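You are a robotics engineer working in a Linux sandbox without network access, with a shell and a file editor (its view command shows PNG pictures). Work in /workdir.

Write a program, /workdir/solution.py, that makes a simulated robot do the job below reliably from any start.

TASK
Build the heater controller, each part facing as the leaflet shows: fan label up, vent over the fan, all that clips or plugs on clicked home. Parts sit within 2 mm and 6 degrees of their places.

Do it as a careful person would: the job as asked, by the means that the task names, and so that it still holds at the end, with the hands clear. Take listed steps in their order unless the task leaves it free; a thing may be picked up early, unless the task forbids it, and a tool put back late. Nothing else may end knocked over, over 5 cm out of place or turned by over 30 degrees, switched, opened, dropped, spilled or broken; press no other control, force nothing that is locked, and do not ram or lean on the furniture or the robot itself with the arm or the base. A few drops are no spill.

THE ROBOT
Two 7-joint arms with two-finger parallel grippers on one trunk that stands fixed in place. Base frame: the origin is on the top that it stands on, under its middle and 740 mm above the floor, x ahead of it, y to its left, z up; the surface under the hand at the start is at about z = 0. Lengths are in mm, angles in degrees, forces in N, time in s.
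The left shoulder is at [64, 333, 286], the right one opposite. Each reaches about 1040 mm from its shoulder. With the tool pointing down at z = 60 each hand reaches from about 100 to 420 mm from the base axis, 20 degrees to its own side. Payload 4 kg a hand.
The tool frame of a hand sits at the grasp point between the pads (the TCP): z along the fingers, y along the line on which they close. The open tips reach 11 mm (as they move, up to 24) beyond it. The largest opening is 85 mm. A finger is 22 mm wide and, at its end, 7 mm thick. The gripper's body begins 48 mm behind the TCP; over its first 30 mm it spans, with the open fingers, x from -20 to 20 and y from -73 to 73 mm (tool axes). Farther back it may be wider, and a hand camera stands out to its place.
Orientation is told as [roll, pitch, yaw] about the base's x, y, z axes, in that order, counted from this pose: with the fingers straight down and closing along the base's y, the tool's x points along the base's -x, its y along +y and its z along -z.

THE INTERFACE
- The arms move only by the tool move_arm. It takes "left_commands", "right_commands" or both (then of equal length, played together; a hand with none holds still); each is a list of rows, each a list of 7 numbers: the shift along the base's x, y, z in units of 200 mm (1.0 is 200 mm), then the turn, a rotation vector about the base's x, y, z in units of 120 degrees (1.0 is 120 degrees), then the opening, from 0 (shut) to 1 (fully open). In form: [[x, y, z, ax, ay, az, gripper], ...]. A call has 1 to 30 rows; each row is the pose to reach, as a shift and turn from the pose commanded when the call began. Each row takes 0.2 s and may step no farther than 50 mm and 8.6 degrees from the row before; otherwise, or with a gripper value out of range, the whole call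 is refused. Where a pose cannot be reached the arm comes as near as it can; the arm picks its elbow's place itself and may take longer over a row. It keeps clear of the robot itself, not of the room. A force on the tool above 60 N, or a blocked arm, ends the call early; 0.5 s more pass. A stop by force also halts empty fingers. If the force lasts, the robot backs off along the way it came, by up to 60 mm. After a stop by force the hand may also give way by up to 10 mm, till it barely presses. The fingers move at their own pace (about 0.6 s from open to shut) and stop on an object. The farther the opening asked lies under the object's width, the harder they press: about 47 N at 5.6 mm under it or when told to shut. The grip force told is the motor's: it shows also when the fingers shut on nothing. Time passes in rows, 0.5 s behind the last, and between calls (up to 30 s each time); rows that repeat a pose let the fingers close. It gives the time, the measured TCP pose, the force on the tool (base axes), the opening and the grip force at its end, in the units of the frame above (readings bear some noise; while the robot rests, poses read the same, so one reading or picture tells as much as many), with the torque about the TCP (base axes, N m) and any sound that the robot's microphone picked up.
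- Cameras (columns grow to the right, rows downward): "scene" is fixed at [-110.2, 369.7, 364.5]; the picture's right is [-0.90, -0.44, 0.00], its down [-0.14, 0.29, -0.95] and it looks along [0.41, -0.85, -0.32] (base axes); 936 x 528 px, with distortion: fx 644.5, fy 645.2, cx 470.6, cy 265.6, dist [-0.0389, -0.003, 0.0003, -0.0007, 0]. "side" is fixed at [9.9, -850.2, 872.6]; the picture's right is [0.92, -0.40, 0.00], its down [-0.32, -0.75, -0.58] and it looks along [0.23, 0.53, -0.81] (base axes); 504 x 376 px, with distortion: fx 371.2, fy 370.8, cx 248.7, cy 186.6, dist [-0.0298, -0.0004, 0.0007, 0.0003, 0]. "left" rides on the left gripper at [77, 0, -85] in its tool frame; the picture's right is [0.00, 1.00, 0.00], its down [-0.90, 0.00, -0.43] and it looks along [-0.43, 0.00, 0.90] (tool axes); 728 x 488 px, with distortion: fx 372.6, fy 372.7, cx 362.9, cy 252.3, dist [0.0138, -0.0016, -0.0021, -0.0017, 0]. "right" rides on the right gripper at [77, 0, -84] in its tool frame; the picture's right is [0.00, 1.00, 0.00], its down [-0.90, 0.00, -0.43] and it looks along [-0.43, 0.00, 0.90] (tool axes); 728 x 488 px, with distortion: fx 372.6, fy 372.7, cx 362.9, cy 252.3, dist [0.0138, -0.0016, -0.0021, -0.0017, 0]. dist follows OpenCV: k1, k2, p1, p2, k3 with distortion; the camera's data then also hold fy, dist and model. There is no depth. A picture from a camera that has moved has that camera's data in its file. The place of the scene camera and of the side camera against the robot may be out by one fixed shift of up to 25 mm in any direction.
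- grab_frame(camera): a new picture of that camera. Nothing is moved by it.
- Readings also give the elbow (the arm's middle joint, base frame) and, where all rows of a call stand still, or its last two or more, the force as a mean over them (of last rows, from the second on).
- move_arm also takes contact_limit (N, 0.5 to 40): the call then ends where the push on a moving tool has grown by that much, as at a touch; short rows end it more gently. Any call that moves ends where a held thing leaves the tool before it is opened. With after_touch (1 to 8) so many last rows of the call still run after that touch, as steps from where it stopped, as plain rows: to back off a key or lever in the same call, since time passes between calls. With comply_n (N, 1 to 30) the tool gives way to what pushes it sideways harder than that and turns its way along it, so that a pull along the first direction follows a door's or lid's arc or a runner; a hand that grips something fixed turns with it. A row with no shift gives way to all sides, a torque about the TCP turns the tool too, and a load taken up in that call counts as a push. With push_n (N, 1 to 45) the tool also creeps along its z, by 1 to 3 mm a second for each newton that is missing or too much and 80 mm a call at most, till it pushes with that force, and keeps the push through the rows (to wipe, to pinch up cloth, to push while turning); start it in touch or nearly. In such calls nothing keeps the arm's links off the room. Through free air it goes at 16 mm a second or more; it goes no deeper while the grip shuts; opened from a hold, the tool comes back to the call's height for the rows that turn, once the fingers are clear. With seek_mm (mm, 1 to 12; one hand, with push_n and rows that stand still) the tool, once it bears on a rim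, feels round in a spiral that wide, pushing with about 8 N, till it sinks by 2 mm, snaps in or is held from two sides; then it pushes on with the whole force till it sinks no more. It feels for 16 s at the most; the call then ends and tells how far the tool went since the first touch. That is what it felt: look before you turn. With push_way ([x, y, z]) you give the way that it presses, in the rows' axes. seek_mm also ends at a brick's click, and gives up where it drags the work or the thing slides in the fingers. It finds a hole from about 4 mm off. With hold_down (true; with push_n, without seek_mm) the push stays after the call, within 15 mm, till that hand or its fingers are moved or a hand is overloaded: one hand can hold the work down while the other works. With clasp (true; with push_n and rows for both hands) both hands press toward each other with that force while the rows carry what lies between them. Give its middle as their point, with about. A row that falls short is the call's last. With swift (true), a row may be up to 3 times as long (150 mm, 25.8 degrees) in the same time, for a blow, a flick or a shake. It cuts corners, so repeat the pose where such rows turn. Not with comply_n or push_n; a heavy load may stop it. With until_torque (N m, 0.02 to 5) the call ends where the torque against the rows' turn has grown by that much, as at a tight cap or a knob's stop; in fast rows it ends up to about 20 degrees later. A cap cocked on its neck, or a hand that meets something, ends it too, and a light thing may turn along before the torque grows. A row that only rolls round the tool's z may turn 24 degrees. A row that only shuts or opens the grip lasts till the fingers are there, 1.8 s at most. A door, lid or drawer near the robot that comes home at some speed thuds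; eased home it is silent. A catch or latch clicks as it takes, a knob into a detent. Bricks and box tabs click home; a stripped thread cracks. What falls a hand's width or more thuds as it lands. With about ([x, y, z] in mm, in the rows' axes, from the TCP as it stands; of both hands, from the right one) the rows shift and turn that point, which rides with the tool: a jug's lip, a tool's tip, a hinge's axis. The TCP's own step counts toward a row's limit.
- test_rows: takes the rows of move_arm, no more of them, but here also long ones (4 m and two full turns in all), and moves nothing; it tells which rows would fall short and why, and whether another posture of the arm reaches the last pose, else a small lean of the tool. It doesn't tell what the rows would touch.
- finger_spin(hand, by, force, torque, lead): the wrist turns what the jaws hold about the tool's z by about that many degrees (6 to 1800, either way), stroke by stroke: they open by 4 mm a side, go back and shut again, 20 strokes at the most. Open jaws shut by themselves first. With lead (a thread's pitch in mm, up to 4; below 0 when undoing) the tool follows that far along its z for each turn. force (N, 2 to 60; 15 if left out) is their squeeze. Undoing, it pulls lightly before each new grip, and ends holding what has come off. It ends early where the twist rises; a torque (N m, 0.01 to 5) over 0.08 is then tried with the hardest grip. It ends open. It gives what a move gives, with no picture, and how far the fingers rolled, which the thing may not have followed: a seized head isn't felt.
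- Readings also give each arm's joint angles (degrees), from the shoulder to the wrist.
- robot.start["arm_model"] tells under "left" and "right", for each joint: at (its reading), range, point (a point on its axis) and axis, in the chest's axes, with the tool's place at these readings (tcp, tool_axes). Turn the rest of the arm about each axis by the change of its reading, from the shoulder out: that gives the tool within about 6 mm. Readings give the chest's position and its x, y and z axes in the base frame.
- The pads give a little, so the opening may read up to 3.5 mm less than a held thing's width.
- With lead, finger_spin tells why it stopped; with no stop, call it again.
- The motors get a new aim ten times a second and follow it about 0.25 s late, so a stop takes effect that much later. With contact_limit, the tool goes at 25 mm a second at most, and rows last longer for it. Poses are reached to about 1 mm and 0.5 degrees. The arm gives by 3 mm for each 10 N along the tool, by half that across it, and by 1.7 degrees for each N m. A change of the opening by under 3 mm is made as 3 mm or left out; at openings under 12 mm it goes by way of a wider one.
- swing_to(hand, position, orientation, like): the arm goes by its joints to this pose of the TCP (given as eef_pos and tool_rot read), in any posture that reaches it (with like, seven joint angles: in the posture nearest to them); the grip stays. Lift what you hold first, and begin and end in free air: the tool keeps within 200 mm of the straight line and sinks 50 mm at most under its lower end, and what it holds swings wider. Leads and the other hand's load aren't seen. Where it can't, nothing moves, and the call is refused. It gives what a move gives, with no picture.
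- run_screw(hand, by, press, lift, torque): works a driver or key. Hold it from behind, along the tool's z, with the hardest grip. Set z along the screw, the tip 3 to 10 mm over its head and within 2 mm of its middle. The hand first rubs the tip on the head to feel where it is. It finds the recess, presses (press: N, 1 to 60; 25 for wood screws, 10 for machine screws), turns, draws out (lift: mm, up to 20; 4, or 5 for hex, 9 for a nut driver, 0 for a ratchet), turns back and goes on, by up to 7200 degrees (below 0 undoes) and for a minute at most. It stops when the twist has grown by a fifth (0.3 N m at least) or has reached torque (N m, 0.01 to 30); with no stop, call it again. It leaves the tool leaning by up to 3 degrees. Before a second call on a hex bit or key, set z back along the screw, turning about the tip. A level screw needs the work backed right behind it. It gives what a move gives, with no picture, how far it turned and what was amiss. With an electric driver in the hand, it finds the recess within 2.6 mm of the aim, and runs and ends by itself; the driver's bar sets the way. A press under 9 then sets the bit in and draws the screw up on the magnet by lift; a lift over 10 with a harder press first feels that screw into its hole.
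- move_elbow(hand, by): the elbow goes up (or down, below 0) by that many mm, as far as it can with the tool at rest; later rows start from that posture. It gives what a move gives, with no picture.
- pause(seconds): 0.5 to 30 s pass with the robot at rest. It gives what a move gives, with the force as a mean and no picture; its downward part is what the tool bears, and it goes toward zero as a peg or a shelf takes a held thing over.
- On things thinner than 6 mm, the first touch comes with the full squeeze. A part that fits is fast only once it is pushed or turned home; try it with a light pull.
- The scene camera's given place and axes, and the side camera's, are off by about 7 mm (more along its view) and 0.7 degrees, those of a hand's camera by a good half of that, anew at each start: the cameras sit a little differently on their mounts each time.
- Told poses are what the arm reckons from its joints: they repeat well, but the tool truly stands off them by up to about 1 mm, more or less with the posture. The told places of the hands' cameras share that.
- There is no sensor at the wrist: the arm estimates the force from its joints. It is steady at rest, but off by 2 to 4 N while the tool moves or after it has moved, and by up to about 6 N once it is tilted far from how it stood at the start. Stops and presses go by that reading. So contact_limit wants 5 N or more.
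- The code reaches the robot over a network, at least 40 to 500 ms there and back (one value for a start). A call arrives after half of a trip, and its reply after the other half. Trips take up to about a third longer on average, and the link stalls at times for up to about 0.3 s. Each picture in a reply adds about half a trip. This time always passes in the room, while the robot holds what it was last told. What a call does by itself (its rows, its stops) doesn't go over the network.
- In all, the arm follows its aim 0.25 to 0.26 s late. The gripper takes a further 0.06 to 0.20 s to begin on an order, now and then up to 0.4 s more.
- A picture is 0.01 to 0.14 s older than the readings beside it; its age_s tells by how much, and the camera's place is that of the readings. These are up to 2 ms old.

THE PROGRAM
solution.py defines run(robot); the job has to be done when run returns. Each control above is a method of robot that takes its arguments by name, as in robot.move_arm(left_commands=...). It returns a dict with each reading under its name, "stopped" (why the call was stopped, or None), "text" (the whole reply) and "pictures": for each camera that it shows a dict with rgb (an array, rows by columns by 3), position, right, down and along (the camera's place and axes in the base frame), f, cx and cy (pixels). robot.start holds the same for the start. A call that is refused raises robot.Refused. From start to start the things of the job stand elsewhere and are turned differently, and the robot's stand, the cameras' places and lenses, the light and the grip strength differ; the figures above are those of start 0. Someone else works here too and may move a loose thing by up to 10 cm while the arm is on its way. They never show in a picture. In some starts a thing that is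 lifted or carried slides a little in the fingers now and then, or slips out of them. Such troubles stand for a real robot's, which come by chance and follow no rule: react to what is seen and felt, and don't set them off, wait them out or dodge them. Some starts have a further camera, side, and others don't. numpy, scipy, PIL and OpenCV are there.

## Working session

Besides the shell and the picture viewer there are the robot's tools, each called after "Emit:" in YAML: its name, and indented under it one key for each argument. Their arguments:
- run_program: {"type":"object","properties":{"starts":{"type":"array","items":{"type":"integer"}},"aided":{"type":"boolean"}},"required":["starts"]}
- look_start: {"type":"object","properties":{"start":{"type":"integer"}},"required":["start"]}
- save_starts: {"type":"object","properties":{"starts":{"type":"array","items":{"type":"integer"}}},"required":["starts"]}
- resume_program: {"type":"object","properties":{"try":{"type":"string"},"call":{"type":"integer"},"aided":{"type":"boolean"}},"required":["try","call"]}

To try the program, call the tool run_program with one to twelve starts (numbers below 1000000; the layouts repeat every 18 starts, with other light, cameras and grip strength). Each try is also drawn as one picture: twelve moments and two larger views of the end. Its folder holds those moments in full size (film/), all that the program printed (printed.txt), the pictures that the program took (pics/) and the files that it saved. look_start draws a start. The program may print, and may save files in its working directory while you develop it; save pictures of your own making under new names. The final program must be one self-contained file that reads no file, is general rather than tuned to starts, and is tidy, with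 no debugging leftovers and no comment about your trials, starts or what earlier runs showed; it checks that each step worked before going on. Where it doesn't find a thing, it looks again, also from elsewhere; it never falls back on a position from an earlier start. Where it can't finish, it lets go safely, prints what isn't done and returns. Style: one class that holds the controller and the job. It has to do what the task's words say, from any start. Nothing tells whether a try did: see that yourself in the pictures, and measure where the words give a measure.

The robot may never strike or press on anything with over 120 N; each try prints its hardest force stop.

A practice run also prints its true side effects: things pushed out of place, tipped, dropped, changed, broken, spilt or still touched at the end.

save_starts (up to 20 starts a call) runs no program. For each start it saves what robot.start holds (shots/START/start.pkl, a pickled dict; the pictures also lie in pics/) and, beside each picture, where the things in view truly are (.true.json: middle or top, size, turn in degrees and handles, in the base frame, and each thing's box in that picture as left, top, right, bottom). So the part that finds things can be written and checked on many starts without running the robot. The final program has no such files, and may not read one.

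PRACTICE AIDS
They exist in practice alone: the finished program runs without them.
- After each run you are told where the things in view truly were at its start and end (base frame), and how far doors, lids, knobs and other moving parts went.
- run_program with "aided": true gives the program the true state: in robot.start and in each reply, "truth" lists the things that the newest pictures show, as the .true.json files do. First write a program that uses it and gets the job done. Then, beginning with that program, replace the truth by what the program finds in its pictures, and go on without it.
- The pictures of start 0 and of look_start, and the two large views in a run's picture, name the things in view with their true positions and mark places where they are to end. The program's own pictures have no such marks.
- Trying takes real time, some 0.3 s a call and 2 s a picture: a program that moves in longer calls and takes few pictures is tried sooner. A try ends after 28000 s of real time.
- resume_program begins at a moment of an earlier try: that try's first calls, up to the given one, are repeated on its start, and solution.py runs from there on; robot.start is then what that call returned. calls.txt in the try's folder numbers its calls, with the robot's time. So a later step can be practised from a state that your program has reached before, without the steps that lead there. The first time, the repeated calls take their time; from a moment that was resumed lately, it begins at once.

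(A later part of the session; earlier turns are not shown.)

```bash
cd /workdir && sed -n 292,318p dev/p_job.py; cat dev/p_hand.py
```

```text
                self.things += [t for t in found if t.score > (0.72 if self.is_foreign(t.T[:3, 3]) else 0.45)]
            for thing in self.known(name)[count:]:
                self.ground = cleared(self.ground, kind.solids, thing.T)
                return
        raise RuntimeError(f'no {name} is to be seen')

    def measure_assembly(self, view, host='base'):
        if not self.refit_assembly(view, host):
            self.search_assembly()
            raise RuntimeError('the base was not where it had been')

    def search_assembly(self):
        model, base = SimpleNamespace(solids=self.assembly()), self.seated('base')[0]
        others = self.scene(*self.seated())
        for view in self.views_round(base.T[:3, 3], 280):
            if self.refit_assembly(view):
                return
            for middle, area in blobs(view, ~view.bench & ~hidden(view, view.blind + others)):
                score, T = recognise(view, model, middle, area, rests('base'), (), others)
                if score > 0.45:
                    self.move_assembly(T)
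                    return
        raise RuntimeError('the base is not to be seen')

    def trace(self, *_):
        pass


# ---------------------------------------------------------------- the robot's shape and reach

SHOULDERS = {'left': np.array([60.0, 330, 286]), 'right': np.array([60.0, -330, 286])}
UPPER_ARM, FOREARM, WRIST = 420.8, 314.3, 309.5
POSTS = np.array(rod('unknown', 100, 0, 340, 60, 330) + rod('unknown', 100, 0, 340, 60, -330)
                 + rod('unknown', 94, 0, 62) + rod('unknown', 72, 62, 92) + box('unknown', 182, 54, 88, 114, -15)
                 + box('unknown', 110, 44, 114, 420, -105))
SPARE, OVER_PARTS = 8.0, 56.0
DOWN = pose(np.diag([-1.0, 1.0, -1.0]))
# A finger's pieces: width, thickness, and the distances of both ends from the tip.
FINGER = [(22, 7, 0, 13), (22, 13, 13, 40), (28, 28, 40, 56), (28, 36, 50, 66)]
PAD = [('black', 22, 0, 1.7, 4, 37.5), ('black', 15, 0, 1.7, 0, 4), ('finger', 22, 1.7, 6.9, 4, 37.5),
       ('black', 14, 6.9, 13, 12, 37.5), ('unknown', 22.2, 0.1, 7, 0.1, 4.5), ('unknown', 22.2, -0.1, 16, 35, 60),
       ('unknown', 14.2, 10.5, 16, 8, 37.5)]


def tip_reach(gap):
    """How far the fingertips stand beyond the TCP at an opening."""
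    return np.sqrt(57.0 ** 2 - (gap / 2 - 5.5) ** 2) - 32.5


def finger_solids(gap):
    tip = tip_reach(gap)
    return np.array([box('unknown', width, thick, tip - back, tip - front, 0, side * (gap + thick) / 2)[0]
                     for width, thick, front, back in FINGER for side in (1, -1)])


def pad_solids(gap):
    """The fingertips as the hand's camera sees them: rubber, its carrier, and the link behind that."""
    tip = tip_reach(gap)
    return np.array([box(material, width, outer - inner, tip - back, tip - front, 0, side * (gap + inner + outer) / 2)[0]
                     for material, width, inner, outer, front, back in PAD for side in (1, -1)])


def skin(solid, spacing):
    """Points all over a solid's surface."""
    steps = [np.linspace(-1, 1, int(np.ceil(2 * half / spacing)) + 1) for half in solid[3:6]]
    unit = np.stack(np.meshgrid(*steps), -1).reshape(-1, 3)
    unit = unit[np.abs(unit).max(1) == 1]
    if solid[6]:
        unit[:, :2] /= np.maximum(np.linalg.norm(unit[:, :2], axis=1, keepdims=True), 1)
    return solid[:3] + unit * solid[3:6]


@lru_cache(maxsize=None)
def hand_points(gap):
    """The surface of the gripper with its camera and wrist, in the tool frame."""
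    body = (box('unknown', 42, max(gap + 62, 130), -78, tip_reach(gap) - 55) + box('unknown', 62, 112, -105, -77)
            + rod('unknown', 84, -142, -103) + rod('unknown', 98, -358, -140)
            + box('unknown', 74, 38, -140, -79, 67) + box('unknown', 28, 42, -125, -82, -42)
            + box('unknown', 42, 94, -172, -138, 59))
    spacings = [2.5] * 2 + [4] * 2 + [7] * 4 + [14] * len(body)
    return np.concatenate([skin(s, d) for s, d in zip(np.r_[finger_solids(gap), body], spacings)])


@lru_cache(maxsize=None)
def grasp_points(width):
    """The room that the hand needs to close on, or open from, a part of this width."""
    return np.concatenate([hand_points(round(width + SPARE))] + [skin(s, 2.5) for s in finger_solids(width)[:2]])


@lru_cache(maxsize=None)
def part_points(name):
    return np.concatenate([skin(s, max(4, s[3:6].max() / 10)) for s in KINDS[name].solids[:2]])


def stance(position, yaw, tilt=0.0):
    """A tool pose; tilt leans the hand about the line on which it closes, raising its camera."""
    return shift(*position) @ turn('z', yaw) @ DOWN @ turn('y', tilt)


def yaw_of(T):
    return heading(T[:3, 1]) - 90


def tilt_of(T):
    return np.degrees(np.arctan2(T[2, 0], -T[2, 2]))


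def wrist_of(hand, T):
    """The wrist as seen from the shoulder, and the hand's roll from the middle of its range."""
    wrist = T[:3, 3] - WRIST * T[:3, 2] - SHOULDERS[hand]
    return wrist, wrap(yaw_of(T) - heading(wrist) - 180)


def strain(hand, T):
    """A cost that grows near the ends of the arm's range and is infinite beyond them."""
    wrist, roll = wrist_of(hand, T)
    span, out = np.linalg.norm(wrist), np.hypot(*wrist[:2])
    if not 246 < span < 730 or out < 150 or abs(roll) > 166 or abs(heading(wrist)) > 140:
        return np.inf
    rise = np.arctan2(wrist[2], out) + np.arccos((UPPER_ARM ** 2 + span ** 2 - FOREARM ** 2) / (2 * UPPER_ARM * span))
    forearm = wrist - UPPER_ARM * np.append(np.cos(rise) * wrist[:2] / out, np.sin(rise))
    bend = np.degrees(np.arccos(np.clip(forearm @ T[:3, 2] / FOREARM, -1, 1)))
    # An upper arm that passes the vertical may come out of it twisted round.
    if bend > 114 or np.degrees(rise) > 87:
        return np.inf
    return (max(0, 275 - span) / 12 + max(0, span - 695) / 15 + max(0, abs(roll) - 135) / 20
            + max(0, bend - 100) / 10 + max(0, np.degrees(rise) - 76) / 5 + abs(roll) / 900)


def line(A, B, step=40.0):
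    """Poses along the straight way from A to B, a row apart."""
    distance, angle = apart(A, B)
    count = int(max(distance / step, angle / 7.8)) + 1
    motion = np.r_[B[:3, 3] - A[:3, 3], rotation_vector(B[:3, :3] @ A[:3, :3].T)]
    return [nudged(A, motion * k / count) for k in range(1, count + 1)]


def sweep(hand, A, B, per_row=1):
    """Poses from A to B round the shoulder, turning the hand the way that its range allows."""
    ends = []
    for T in (A, B):
        wrist, roll = wrist_of(hand, T)
        out = T[:3, 3] - SHOULDERS[hand]
        ends.append(np.array([np.hypot(*out[:2]), heading(out), T[2, 3], heading(wrist) + roll + 180, tilt_of(T)]))
    a, change = ends[0], ends[1] - ends[0]
    length = np.linalg.norm([change[0], np.radians(change[1]) * max(a[0], ends[1][0]), change[2]])
    count = per_row * (int(max(length / 42, np.hypot(*change[3:]) / 7.6)) + 1)
    poses = []
    for k in range(1, count + 1):
        radius, azimuth, z, yaw, tilt = a + change * k / count
        poses.append(stance(round_shoulder(hand, radius, azimuth, z), yaw, tilt))
    return poses


def route(hand, A, B, points, maps):
    """Rows from A to B, up, across and down again, that keep the given tool points clear; or None."""
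    if room(maps, apply(shift(z=15) @ B, points)) < 1:
        return None
    # Longer ways lead over the height of any part, for one may have been moved.
    far = np.linalg.norm((A - B)[:2, 3]) > 40
    lowest = max(min(A[2, 3], B[2, 3]), far * max(OVER_PARTS - (points @ T[2, :3]).min() for T in (A, B)))
    middle = np.mean([heading(T[:3, 3] - SHOULDERS[hand]) for T in (A, B)])
    roll = np.mean([wrist_of(hand, T)[1] for T in (A, B)])
    for least in (len(maps), 2, 1):
        for lift in (0, 20, 45, 80, 130, 200, 300):
            z = lowest + lift
            a, b = (shift(z=max(0, z - T[2, 3])) @ T for T in (A, B))
            height = max(a[2, 3], b[2, 3])
            if least == len(maps) and lift > 130:
                break
            for stops in [[a, b]] + [[a, stance(round_shoulder(hand, radius, middle, height), middle + roll + 180), b]
                                     for radius in (400, 300, 520)]:
                way = [P for ends in zip(stops, stops[1:]) for P in sweep(hand, *ends, 4)]
                if all(room(maps, apply(P, points), 12) >= least and np.isfinite(strain(hand, P)) for P in way[2:]):
                    rise, sink = (line(U, V) if apart(U, V)[0] > 1 else [] for U, V in ((A, a), (b, B)))
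                    return rise + rise[-1:] + way[3::4] + [b] * bool(sink) + sink
    return None


def round_shoulder(hand, radius, azimuth, z):
    return np.append(SHOULDERS[hand][:2] + radius * turn('z', azimuth)[:2, 0], z)


def grasps(kind, T, tilts):
    """Tool poses that take a part as it lies, each with its closing direction, tilt and offset."""
    level = max(0.0, apply(T, corners(kind.solids))[:, 2].min()) + (kind.floor if T[2, 2] > 0.9 else 0)
    point = apply(T, kind.point)
    for direction, width in kind.grips.items():
        closing = (T @ turn('z', direction))[:3, 0]
        if abs(closing[2]) > 0.12:
            continue
        for tilt in tilts:
            P = stance(point, heading(closing) - 90, tilt)
            # A leaning finger slides along its end, and then rises, till its low corner is clear.
            sine = P[2, 0]
            slide = np.clip((level + 1.4 - point[2]) / abs(sine) + 11, 0, 6) * np.sign(tilt) if abs(tilt) > 20 else 0
            for offset in (0, 3.5, -3.5) if abs(tilt) < 20 and kind.turns == 2 else (0,):
                lack = max(0.0, level + 1.4 + 11 * abs(sine) - (slide + offset) * sine - point[2])
                yield SimpleNamespace(direction=direction, tilt=tilt, offset=offset, width=width,
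                                      P=shift(z=lack) @ P @ shift(slide + offset, 0, -tip_reach(width)))


def rolls(take, T):
    """By how much the hand may roll a part before setting it down, and how upright it is then."""
    for roll in (0, 90, -90):
        upright = round((stance((0, 0, 0), 0, take.tilt + roll) @ inverse(take.P) @ T)[2, 2])
        if -46 < take.tilt + roll < 58 and (roll == 0 or upright > T[2, 2] + 0.5):
            yield roll, upright


def touching_down(P, held):
    """A tool pose, raised or lowered till the held part or a finger is at the bench."""
    low = min(apply(P @ held.T, np.concatenate([outline_points(s) for s in held.kind.solids]))[:, 2].min(),
              apply(P, grasp_points(held.width))[:, 2].min() - 1.2)
    return shift(z=-low) @ P


# ---------------------------------------------------------------- the lie of the land

CELL, GRID_CORNER, GRID_SHAPE = 1.5, np.array([-330.0, -1200.0]), (840, 1600)
MARGINS = (1, 2, 4, 8)
LOW_HEAP = 60.0


def grid_points(every):
    """Points on the bench in the middle of blocks of the height map's cells."""
    i, j = np.meshgrid(*(np.arange(0, n, every) + (every - 1) / 2 for n in GRID_SHAPE), indexing='ij')
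    return np.dstack([GRID_CORNER[0] + CELL * i, GRID_CORNER[1] + CELL * j, 0 * i])


def cells(points):
    return np.clip(np.round((points[..., :2] - GRID_CORNER) / CELL), 0, np.array(GRID_SHAPE) - 1).astype(int).T


def foreign_heights(views, scene):
    """A height map of all that is neither bench nor a known thing: other work, leaflets, the wall."""
    points = grid_points(4)
    free, taken = np.zeros((2,) + points.shape[:2], bool)
    for view in views:
        bench = cv2.morphologyEx(view.bench.astype(np.uint8), cv2.MORPH_OPEN, np.ones((3, 3), np.uint8))
        _, labels, stats, _ = cv2.connectedComponentsWithStats(bench, connectivity=4)
        verdict = np.where((bench > 0) & (stats[labels, 4] > 3000), 1, 2) * ~hidden(view, view.blind + scene, 4)
        verdict = cv2.remap(verdict.astype(np.uint8), project(view, points).astype(np.float32), None,
                            cv2.INTER_NEAREST)
        free |= verdict == 1
        taken |= verdict == 2
    taken = cv2.morphologyEx((taken & ~free).astype(np.uint8), cv2.MORPH_OPEN, np.ones((3, 3), np.uint8)) > 0
    # The bench is narrowest from its front to the wall, and leaflets lean back that way.
    _, labels, stats, _ = cv2.connectedComponentsWithStats(free.astype(np.uint8))
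    top = points[labels == 1 + stats[1:, 4].argmax()]
    back = min((turn('z', a)[:3, 0] for a in range(-88, 90)), key=lambda u: np.ptp(top @ u))
    _, labels, stats, _ = cv2.connectedComponentsWithStats(taken.astype(np.uint8))
    large = taken & (stats[labels, 4] * (4 * CELL) ** 2 > 50000) & (points @ back > 150)
    heights, run = np.where(taken & ~large, LOW_HEAP, 0.0), large
    for step in range(1, 28):
        heights[run] = 20 + 2.0 * 4 * CELL * step
        i, j = np.round(back[:2] * step).astype(int)
        run = run & ~np.roll(free, (i, j), (0, 1))
    heights = np.minimum(heights, 305)
    heights[points @ back > (top @ back).max()] = 2000
    heights = cv2.dilate(heights.astype(np.float32), np.ones((3, 3), np.uint8))
    on_bench = cv2.morphologyEx(free.astype(np.uint8), cv2.MORPH_CLOSE, np.ones((41, 41), np.uint8)) > 0
    return cv2.resize(heights, GRID_SHAPE[::-1], interpolation=cv2.INTER_NEAREST), on_bench


def cleared(ground, solids, T):
    """The ground without the low heap, if there is one, that has turned out to be this part."""
    _, labels, stats, _ = cv2.connectedComponentsWithStats((ground == LOW_HEAP).astype(np.uint8))
    label = labels[tuple(cells(middle_of(solids, T)))]
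    small = stats[label, 4] * CELL ** 2 < (np.ptp(bounds(solids), axis=0).max() + 60) ** 2
    return np.where((labels == label) & bool(label and small), np.float32(0), ground)


def terrain(ground, scene):
    """Height maps of the ground with things on it, grown sideways by each of the margins."""
    outlines = [apply(T, outline_points(solid)) for solids, T in scene for solid in solids]
    heights = np.zeros_like(ground)
    for points in sorted(outlines, key=lambda p: p[:, 2].max()):
        cells = np.round((points[:, :2] - GRID_CORNER)[:, ::-1] / CELL * 16).astype(np.int32)
        cv2.fillConvexPoly(heights, cv2.convexHull(cells), float(points[:, 2].max()), shift=4)
    maps, heights = [], np.maximum(heights, ground)
    for step in range(1, MARGINS[-1] + 1):
        if step > 1:
            heights = cv2.dilate(heights, cv2.getStructuringElement(cv2.MORPH_RECT if step % 2 else cv2.MORPH_CROSS, (3, 3)))
        if step in MARGINS:
            maps.append(heights)
    return maps


def room(maps, points, above=0.8):
    """With how many of the margins the points stay over the terrain."""
    i, j = cells(points)
    return next((k for k, heights in enumerate(maps) if (points[:, 2] < heights[i, j] + above).any()), len(maps))
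```

```bash
cd /workdir && cat dev/p_find.py dev/tail.py
```

```text
def likeness(rgb, colour):
    """How well pixels match a material's colour, allowing for shade and some glare (0 to 1)."""
    light, level = rgb.mean(-1), colour.mean(-1)
    tint, own = rgb - light[..., None], colour - level[..., None]
    share = np.clip((tint * own).sum(-1) / ((own * own).sum(-1) + 1), 0.35, 1.8)
    off_tint = np.linalg.norm(tint - share[..., None] * own, axis=-1) / (11 + 0.09 * np.linalg.norm(tint, axis=-1))
    off_light = np.maximum(np.maximum(0.55 * level - light, light - 1.3 * level - 35), 0) / 20
    return np.exp(-0.5 * (off_tint ** 2 + off_light ** 2))


def patch(view, solids, T, count):
    """A grid of about count pixels over a model and a rim around it, and the area that each stands for."""
    outline = project(view, apply(T, corners(solids)))
    rim = 2 + 0.1 * np.ptp(outline, axis=0).min()
    low, high = np.maximum(outline.min(0) - rim, 0), np.minimum(outline.max(0) + rim, view.size - 1)
    step = max(1, int(np.sqrt(np.prod(np.maximum(high - low, 0)) / count) + 0.5))
    x, y = np.meshgrid(*(np.arange(int(a), int(b) + 1, step) for a, b in zip(low, high)))
    return np.c_[x.ravel(), y.ravel()], step ** 2


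def agreement(view, solids, T, others=(), count=500):
    """How well the colours on and around a model match the picture (0 to 1)."""
    pixels, _ = patch(view, solids, T, count)
    if len(pixels) < 20:
        return 0.0
    _, material, up, owner = render(view, [(solids, T)] + list(others), pixels)
    bench = view.bench[pixels[:, 1], pixels[:, 0]]
    own = (owner == 0) & (material != UNKNOWN)
    if own.sum() < 8:
        return 0.0
    shade = 2 * material[own] + up[own]
    rgb, around = view.rgb[pixels[:, 1], pixels[:, 0]], bench[owner < 0]
    if around.sum() > 5:
        rgb = rgb * np.clip(110 / np.median(rgb[owner < 0, 1][around]), 1, 2.5)
    match = likeness(rgb[own], PALETTE[shade]) * ~(bench & up)[own]
    weight = np.bincount(shade)[shade] ** -0.4 * np.where(up[own], 1, 0.5)
    return float(np.average(match, weights=weight) * (0.3 + 0.7 * (around.sum() + 1) / (len(around) + 1)))


def hidden(view, scene, margin=3):
    """The pixels that the given things cover."""
    mask = np.zeros(view.size[::-1], np.uint8)
    for solids, T in scene:
        for solid in solids:
            points = apply(T, outline_points(solid))
            ahead = apply(inverse(view.T), points)[:, 2] > 5
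            if ahead.sum() > 2:
                hull = cv2.convexHull(np.clip(project(view, points[ahead]), -3e4, 3e4).astype(np.int32))
                cv2.fillConvexPoly(mask, hull, 1)
    return cv2.dilate(mask, np.ones((2 * margin + 1,) * 2, np.uint8)) > 0


def outline_points(solid):
    """The corners of a box or a ring of points at both ends of a rod."""
    return solid[:3] + solid[3:6] * (RING if solid[6] else CUBE)


def blobs(view, mask):
    """Middle, area and median colour of each patch of a mask."""
    mask = cv2.morphologyEx(mask.astype(np.uint8), cv2.MORPH_OPEN, np.ones((3, 3), np.uint8))
    _, _, stats, middles = cv2.connectedComponentsWithStats(mask, connectivity=4)
    return [(middle, stat[4]) for stat, middle in zip(stats[1:], middles[1:]) if stat[4] > 25]


def resting(solids, R, x=0.0, y=0.0, level=0.0):
    """The pose of a model turned by R whose middle is over (x, y) and that stands on a level."""
    low, high = bounds(solids)
    T = R @ shift(*(-(low + high) / 2))
    return shift(x, y, level - apply(T, corners(solids))[:, 2].min()) @ T


def squared(T):
    """The turn of a pose, corrected so that its steepest axis is plumb."""
    axis = T[:3, np.abs(T[2, :3]).argmax()]
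    correction = np.cross(axis * np.sign(axis[2]), [0, 0, 1])
    size = np.linalg.norm(correction)
    return turn(correction / max(size, 1e-9), np.degrees(np.arcsin(size))) @ pose(T[:3, :3])


def settle_on_blob(view, solids, T, middle, marks, others):
    """Move a model over the bench till it shows where a blob does. Gives the pose and its area."""
    area, z = 0, middle_of(solids, T)[2]
    for _ in range(2):
        pixels, each = patch(view, solids, T, 300)
        if len(pixels) < 20:
            break
        _, material, _, owner = render(view, [(solids, T)] + others, pixels)
        shown = pixels[(owner == 0) & (np.isin(material, marks) if marks else True)]
        area = len(shown) * each
        if area:
            T = shift(*(on_level(view, middle, z) - on_level(view, shown.mean(0), z))) @ T
    return T, area


def middle_of(solids, T):
    return apply(T, np.mean(bounds(solids), axis=0))


def share_seen(view, solids, T, others=()):
    """The part of a model that is in the picture and that nothing else hides."""
    points = apply(T, np.mean(bounds(solids), axis=0) + np.ptp(bounds(solids), axis=0) * LATTICE)
    pixels, distance = project(view, points), apply(inverse(view.T), points)[:, 2]
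    return float(np.mean(in_picture(view, pixels) & (distance > 10) & (render(view, others, pixels)[0] > distance)))


def recognise(view, kind, middle, area, rests, marks=(), others=()):
    """The best pose of a kind of part for a blob, and its score (0 to 1)."""
    solids, others, trials = kind.solids, list(others), []
    for R, level, span in rests:
        start = resting(solids, R, level=level)
        x, y, _ = on_level(view, middle, middle_of(solids, start)[2])
        for k, yaw in enumerate(np.arange(0, span, 20)):
            T, shown = settle_on_blob(view, solids, shift(x, y) @ turn('z', yaw) @ start, middle, marks, others)
            if not 0.55 * area < shown < 1.7 * area:
                if k == 0 and not 0.4 * area < shown < 2.5 * area:
                    break
                continue
            trials.append((agreement(view, solids, T, others, 300), T))
            if k == 3 and max(t[0] for t in trials) < 0.2:
                break
    best = (0.0, None)
    trials.sort(key=lambda t: -t[0])
    for match, T in trials[:4]:
        if match > max(0.25, 0.7 * trials[0][0]):
            reach = np.clip(0.13 * np.sqrt(area), 3, 16)
            T, quality = refine(view, solids, T, others, np.geomspace(reach, 2.5, 2 + int(reach / 5)))
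            seen = min(1.0, share_seen(view, solids, T, others) / 0.8)
            best = max(best, (np.sqrt(quality * seen) * agreement(view, solids, T, others), T), key=lambda b: b[0])
    return best


def locate(view, solids, T, others, free=ON_BENCH):
    """The score and the pose of a model that stands within about a centimetre of T."""
    best = (0.0, T)
    for x, y in ((0, 0), (6, 0), (-6, 0), (0, 6), (0, -6)):
        U, quality = refine(view, solids, shift(*(turn('z', heading(T[:3, 1]))[:2, :2] @ (x, y))) @ T, others,
                            (12, 6, 3, 2), free)
        best = max(best, (np.sqrt(quality) * agreement(view, solids, U, others), U), key=lambda b: b[0])
        if best[0] > 0.6:
            break
    return best


def pad_edges(view, reach):
    """The edges of the hand's own finger pads in a picture."""
    edges = predict_edges(SimpleNamespace(**{**vars(view), 'blind': []}), pad_solids(view.gap), view.tool)
    match_edges(edges, view.tool, reach)
    return edges


def adjust(things, views, mount):
    """Find how a hand's camera really sits, by fitting it to the things and the fingers that it saw."""
    seen = []
    for thing in things:
        sets = []
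        for _, view, T in thing.sightings:
            if view.hand == views[0].hand:
                sets.append(predict_edges(view, thing.kind.solids, T))
                match_edges(sets[-1], T, 2.5)
        if sets:
            seen.append((thing, sets))
    offset, pads = np.zeros(6), []

    def errors(x):
        camera = mount @ twist(offset + x[:6])
        fits = [(edges, nudged(thing.T, step @ ON_BENCH))
                for (thing, sets), step in zip(seen, x[6:].reshape(-1, 3)) for edges in sets]
        out = []
        for edges, T in fits + [(edges, edges.view.tool) for edges in pads]:
            edges.view.T = edges.view.tool @ camera
            out.append(edge_error(edges, T))
        return np.concatenate(out + [(offset + x[:6]) / MOUNT_SPREAD])

    for scales, reach in (((30, 10, 3), 0), ((3, 1, 0.7), 0), ((5, 2, 1), 8), ((2, 1, 0.7), 3)):
        pads = [pad_edges(view, reach) for view in views if reach]
        weight = [e.weight / (1 + len(e.weight) / 300) for _, sets in seen for e in sets] + [e.weight for e in pads]
        x, _ = robust_solve(errors, 6 + 3 * len(seen), np.concatenate(weight + [np.full(6, 4.0)]), scales)
        offset = offset + x[:6]
        for (thing, _), step in zip(seen, x[6:].reshape(-1, 3)):
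            thing.T = nudged(thing.T, step @ ON_BENCH)
        for view in views:
            view.T = view.tool @ mount @ twist(offset)
    return mount @ twist(offset)


def rests(name, any_way=False):
    """The ways in which a part may lie: its turn, the level under it, and the span of unlike yaws."""
    kind = KINDS[name]
    upright, side = (np.eye(4), 0, 360 / kind.turns), (turn('y', -90), 0, 360)
    usual = [side] if name in LYING else [(np.eye(4), 13, 360)] if name == 'board' else [upright]
    if not any_way or name == 'base':
        return usual
    ways = usual + [upright if name in LYING + ('board',) else side]
    if name != 'spacer':
        ways.append((turn('y', 180), 0, 360 / kind.turns))
    if kind.turns <= 2:
        ways.append((turn('x', 90), 0, 360))
    if kind.turns == 1:
        ways += [(turn('y', 90), 0, 360), (turn('x', -90), 0, 360)]
    return ways


def nearest_alike(kind, T, reference):
    """Of the poses that look like T, the one turned least from the reference."""
    return min((T @ turn('z', a) for a in np.arange(kind.turns) * 360 / kind.turns),
               key=lambda U: -np.trace(U[:3, :3].T @ reference[:3, :3]))


def sight_things(views, names, scene=(), any_way=False, is_foreign=None):
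    """The parts of the named kinds that pictures show apart from a known scene, best first."""
    sightings, things = [], []
    for view in views:
        for middle, area in blobs(view, ~view.bench & ~hidden(view, view.blind + list(scene), 3 + 4 * any_way)):
            if rays(view, middle)[2] < -0.3 and not (is_foreign and is_foreign(on_level(view, middle, 8))):
                for name in names:
                    score, T = recognise(view, KINDS[name], middle, area, rests(name, any_way), (), scene)
                    if score > 0.3:
                        sightings.append((score, name, view, T))
    for score, name, view, T in sorted(sightings, key=lambda s: -s[0]):
        kind = KINDS[name]
        middle = middle_of(kind.solids, T)
        same = [t for t in things if np.linalg.norm(middle_of(t.kind.solids, t.T) - middle) < 28]
        if not same:
            things.append(SimpleNamespace(name=name, kind=kind, T=T, score=score, seated=False,
                                          sightings=[(score, view, T)]))
        elif same[0].name == name:
            T = nearest_alike(kind, T, same[0].T)
            if apart(T, same[0].T)[1] < 15:
                same[0].sightings.append((score, view, T))
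    return things


def sight_by_colour(view, name, scene):
    """Parts of one kind that show by their colour, also on top of other things; best first."""
    kind, things = KINDS[name], []
    mark = int(max(kind.solids, key=lambda s: s[3:6].prod())[7])
    alike = [(solids[solids[:, 7] == mark], T) for solids, T in scene + view.blind]
    mask = np.maximum(*(likeness(view.rgb, colour) for colour in PALETTE[2 * mark:2 * mark + 2])) > 0.5
    for middle, area in blobs(view, mask & ~view.bench & ~hidden(view, alike + view.blind)):
        level = max(0.0, view.T[2, 3] + rays(view, middle)[2] * render(view, scene, middle[None])[0][0])
        if rays(view, middle)[2] < -0.5 and level < 60:
            ways = [(R, max(level, own), span) for R, own, span in rests(name, True)]
            score, T = recognise(view, kind, middle, area, ways, (mark,), scene)
            if score > 0.3:
                things.append(SimpleNamespace(name=name, kind=kind, T=T, score=score, seated=False))
    return sorted(things, key=lambda t: -t.score)


def fit_in_hand(view, solids, T, others):
    """Where a held part shows between the fingers, if it is taken to have slid across them only."""
    view = SimpleNamespace(**{**vars(view), 'blind': view.blind[:-1]})
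    free = np.c_[view.tool[:3, :2].T, np.zeros((2, 3))]
    fits = [refine(view, solids, shift(*(slide * view.tool[:3, 0])) @ T, others, (5, 2.5, 2), free, True)
            for slide in (0, -3, 3, -6, 6)]
    return max(fits, key=lambda fit: fit[1] + 0.08 * (apart(fit[0], T)[0] < 2))
RESUME=None
LIMIT=2400
import os, pickle, traceback, time as _time, builtins
np.set_printoptions(suppress=True, precision=2, linewidth=200)
_log=open('log.txt','w')
def log(*a): builtins.print(*a,file=_log,flush=True)
print=log
def _draw(v,solids,T,others,size=420,pad=25,shaded=False):
    c=project(v,apply(T,corners(solids))); lo=np.clip(c.min(0)-pad,0,v.size-20).astype(int); hi=np.clip(c.max(0)+pad,lo+19,v.size).astype(int)
    s=size/max(hi-lo)
    im=cv2.resize(np.clip(v.rgb[lo[1]:hi[1],lo[0]:hi[0]],0,255).astype(np.uint8),None,fx=s,fy=s,interpolation=cv2.INTER_CUBIC)
    try:
        e=predict_edges(v,solids,T,others,seen_shades(v,solids,T,others) if shaded else SHADES); at=project(v,apply(T,e.points)); match_edges(e,T,2.5); er=edge_error(e,T)
        for p,w,r in zip(at,e.weight,er):
            q=(p-lo+.5)*s-.5; cv2.circle(im,(int(q[0]*16),int(q[1]*16)),16,(0,255,255) if w>.5 and abs(r)<.7 else (255,0,255),-1,cv2.LINE_AA,4)
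    except Exception: pass
    return im
def x6(D): return np.r_[D[:3,3],rotation_vector(D)]
class Spy:
    def __init__(s,r): s.r=r; s.start=r.start; s.Refused=r.Refused; s.n=0; s.pic=None; s.fails=0
    def __getattr__(s,k):
        f=getattr(s.r,k)
        def g(**kw):
            if _time.time()-T0>LIMIT: raise TimeoutError('dev limit')
            s.n+=1; r=f(**kw)
            if k=='move_elbow': log(f'   elbow {kw["hand"]} t={r["t"]}',r[kw['hand']+'_joint angles'])
            if k=='grab_frame': s.pic=r['pictures'][kw['camera']]
            if k=='test_rows' and 'fall short' in ' '.join(r):
                s.fails=getattr(s,'fails',0)+1
                if s.fails<12: log('   test_rows:',r['text'][:200].replace('\n',' ').replace('(1 is at the shoulder)',''))
            if k=='move_arm':
                h='left' if 'left_commands' in kw else 'right'; o={a:b for a,b in kw.items() if 'commands' not in a}
                extra={a:b for a,b in r.items() if not a.startswith(('left','right','chest')) and a not in('text','pictures','stopped','t','truth')}
                extra.pop('heard',0) if getattr(s,'quiet',0) else 0
                if r['stopped'] or extra or 'push_n' in o or 'out of reach' in r['text']:
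                    log(f'   #{s.n} t={r["t"]}',o,r[h+'_eef_pos'],'F',r[h+'_force'],'gap',r[h+'_finger_gap'],'STOP:',str(r['stopped'])[:110],extra.get('heard',''),('SHORT',r[h+'_joint angles']) if 'out of reach' in r['text'] else '')
            return r
        return g
def slim(t): return SimpleNamespace(**{k:v for k,v in vars(t).items() if k not in('kind','sightings')})
class Dev(Builder):
    k=0; steps=[]; done=0; skip=0
    def look(self,hand):
        v=super().look(hand); Dev.k+=1; v.k=Dev.k
        p=dict(self.robot.pic); p['rgb']=cv2.imencode('.png',p['rgb'])[1]
        pickle.dump(dict(pic=p,state={k:x for k,x in self.state.items() if k not in('pictures','arm_model')},hand=hand,mount=self.mount,white=v.white,fixtures=self.fixtures,
            things=[(t.name,t.T,t.seated) for t in self.things],held=self.held and (self.held.name,self.held.T,self.held.width)),open(f'v{v.k:03d}.pkl','wb'))
        return v
    def survey(self):
        if RESUME:
            d=pickle.load(open(RESUME,'rb')); Dev.skip=d.pop('done'); self.ground,self.on_bench=pickle.load(open(os.path.dirname(RESUME)+'/ground.pkl','rb')); vars(self).update(d)
            for t in self.things: t.kind=KINDS[t.name]
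        else:
            super().survey()
            log('survey',' '.join(f'{t.name[:3]}{t.score:.2f}' for t in self.things)); log({h:x6(inverse(twist(np.r_[77,0,-84.5,-19.983,-20.003,88.43]))@m) for h,m in self.mount.items()})
        pickle.dump((self.ground,self.on_bench),open('ground.pkl','wb'))
    if RESUME:
        def __init__(self,robot):
            self.robot,self.state=robot,robot.pause(seconds=.5); self.held=None
    def fit(self,name,seat):
        Dev.done+=1
        if Dev.done<=Dev.skip: return
        d={k:v for k,v in vars(self).items() if k not in('robot','state','ground','on_bench','things')}; d['things']=[slim(t) for t in self.things]; d['done']=Dev.done-1
        pickle.dump(d,open(f's{self.robot.n:04d}.pkl','wb')); log(f'== {name} #{self.robot.n} t={self.state["t"]} real={_time.time()-T0:.0f}')
        super().fit(name,seat)
    def push(self,*a):
        self.robot.quiet=1
        try: return super().push(*a)
        finally: self.robot.quiet=0
    def save(self,tag,v,solids,T,others): cv2.imwrite(f'o{v.k:03d}_{tag}.png',_draw(v,solids,T,others,shaded=tag in('held','seated'))[...,::-1])
    def trace(self,what,*a):
        if what=='refit':
            name,v,solids,T0,T,others,s=a; log(f'  v{v.k} refit {name} s={s:.2f} d',T[:3,3]-T0[:3,3],round(float(rotation_vector(T@inverse(T0))[2]),2),'z',T[2,3].round(2)); self.save(name,v,solids,T,others)
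        elif what=='plan':
            p=a[0]; t=p.take; log(f' PLAN #{self.robot.n} {p.thing.name} {t.hand} dir={t.direction} tilt={t.tilt} cost={p.cost:.1f}','direct spin %d'%p.spin if p.direct else 'stage roll %d'%p.roll,t.P[:3,3].round(),'->',p.goal[:3,3].round())
        elif what=='noticed':
            for t in a[0]: log(f'  v{a[1].k} NOTICED {t.name} {t.score:.2f}',t.T[:3,3].round(),'up',t.T[2,:3].round(1)); self.save('noticed',a[1],t.kind.solids,t.T,self.scene(t))
        elif what=='held':
            v=SimpleNamespace(**vars(a[0])); v.blind=v.blind[:-1]; log(f'  v{v.k} held {self.held.name} slide={a[3]:.1f} q={a[2]:.2f} gap',v.gap); self.save('held',v,self.held.kind.solids,a[1],self.scene())
        elif what=='staged':
            v=SimpleNamespace(**vars(a[0])); T0=v.tool@self.held.T; T,q=fit_in_hand(v,self.held.kind.solids,T0,self.scene()); v.blind=v.blind[:-1]
            log(f'  v{v.k} staged {self.held.name} slide={(T-T0)[:3,3]@v.tool[:3,0]:.1f} q={q:.2f} gap',v.gap); self.save('held',v,self.held.kind.solids,T0,self.scene())
        elif what=='seated':
            th,v,T,q,s=a; log(f'  v{v.k} seated {th.name} q={q:.2f} a={s:.2f}',T[:3,3]-th.T[:3,3],round(float(rotation_vector(T@inverse(th.T))[2]),1)); self.save('seated',v,th.kind.solids,T,self.scene(th))
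        elif what=='aim': Dev.steps=[str((self.tool(a[0])-a[1])[:2,3])]
        elif what=='step':
            h,f,heard=a; Dev.steps.append(f'{h:.1f}:{f[2]:.0f}'+('' if np.hypot(*f[:2])<4 else f'({f[0]:.0f},{f[1]:.0f})')+(f'<{heard}>' if heard else ''))
        elif what=='pushed':
            h,g,rest=a; log('  push',*Dev.steps,'| left',(self.tool(h)-g)[:3,3],(self.force(h)-rest).round()); Dev.steps=[]
        else: log(' ',what,*a)
T0=_time.time()
def run(robot):
    b=Dev(Spy(robot))
    try: b.build()
    except Exception: log(traceback.format_exc())
    log('END t',b.state['t'],'real',round(_time.time()-T0),'calls',b.robot.n)
```

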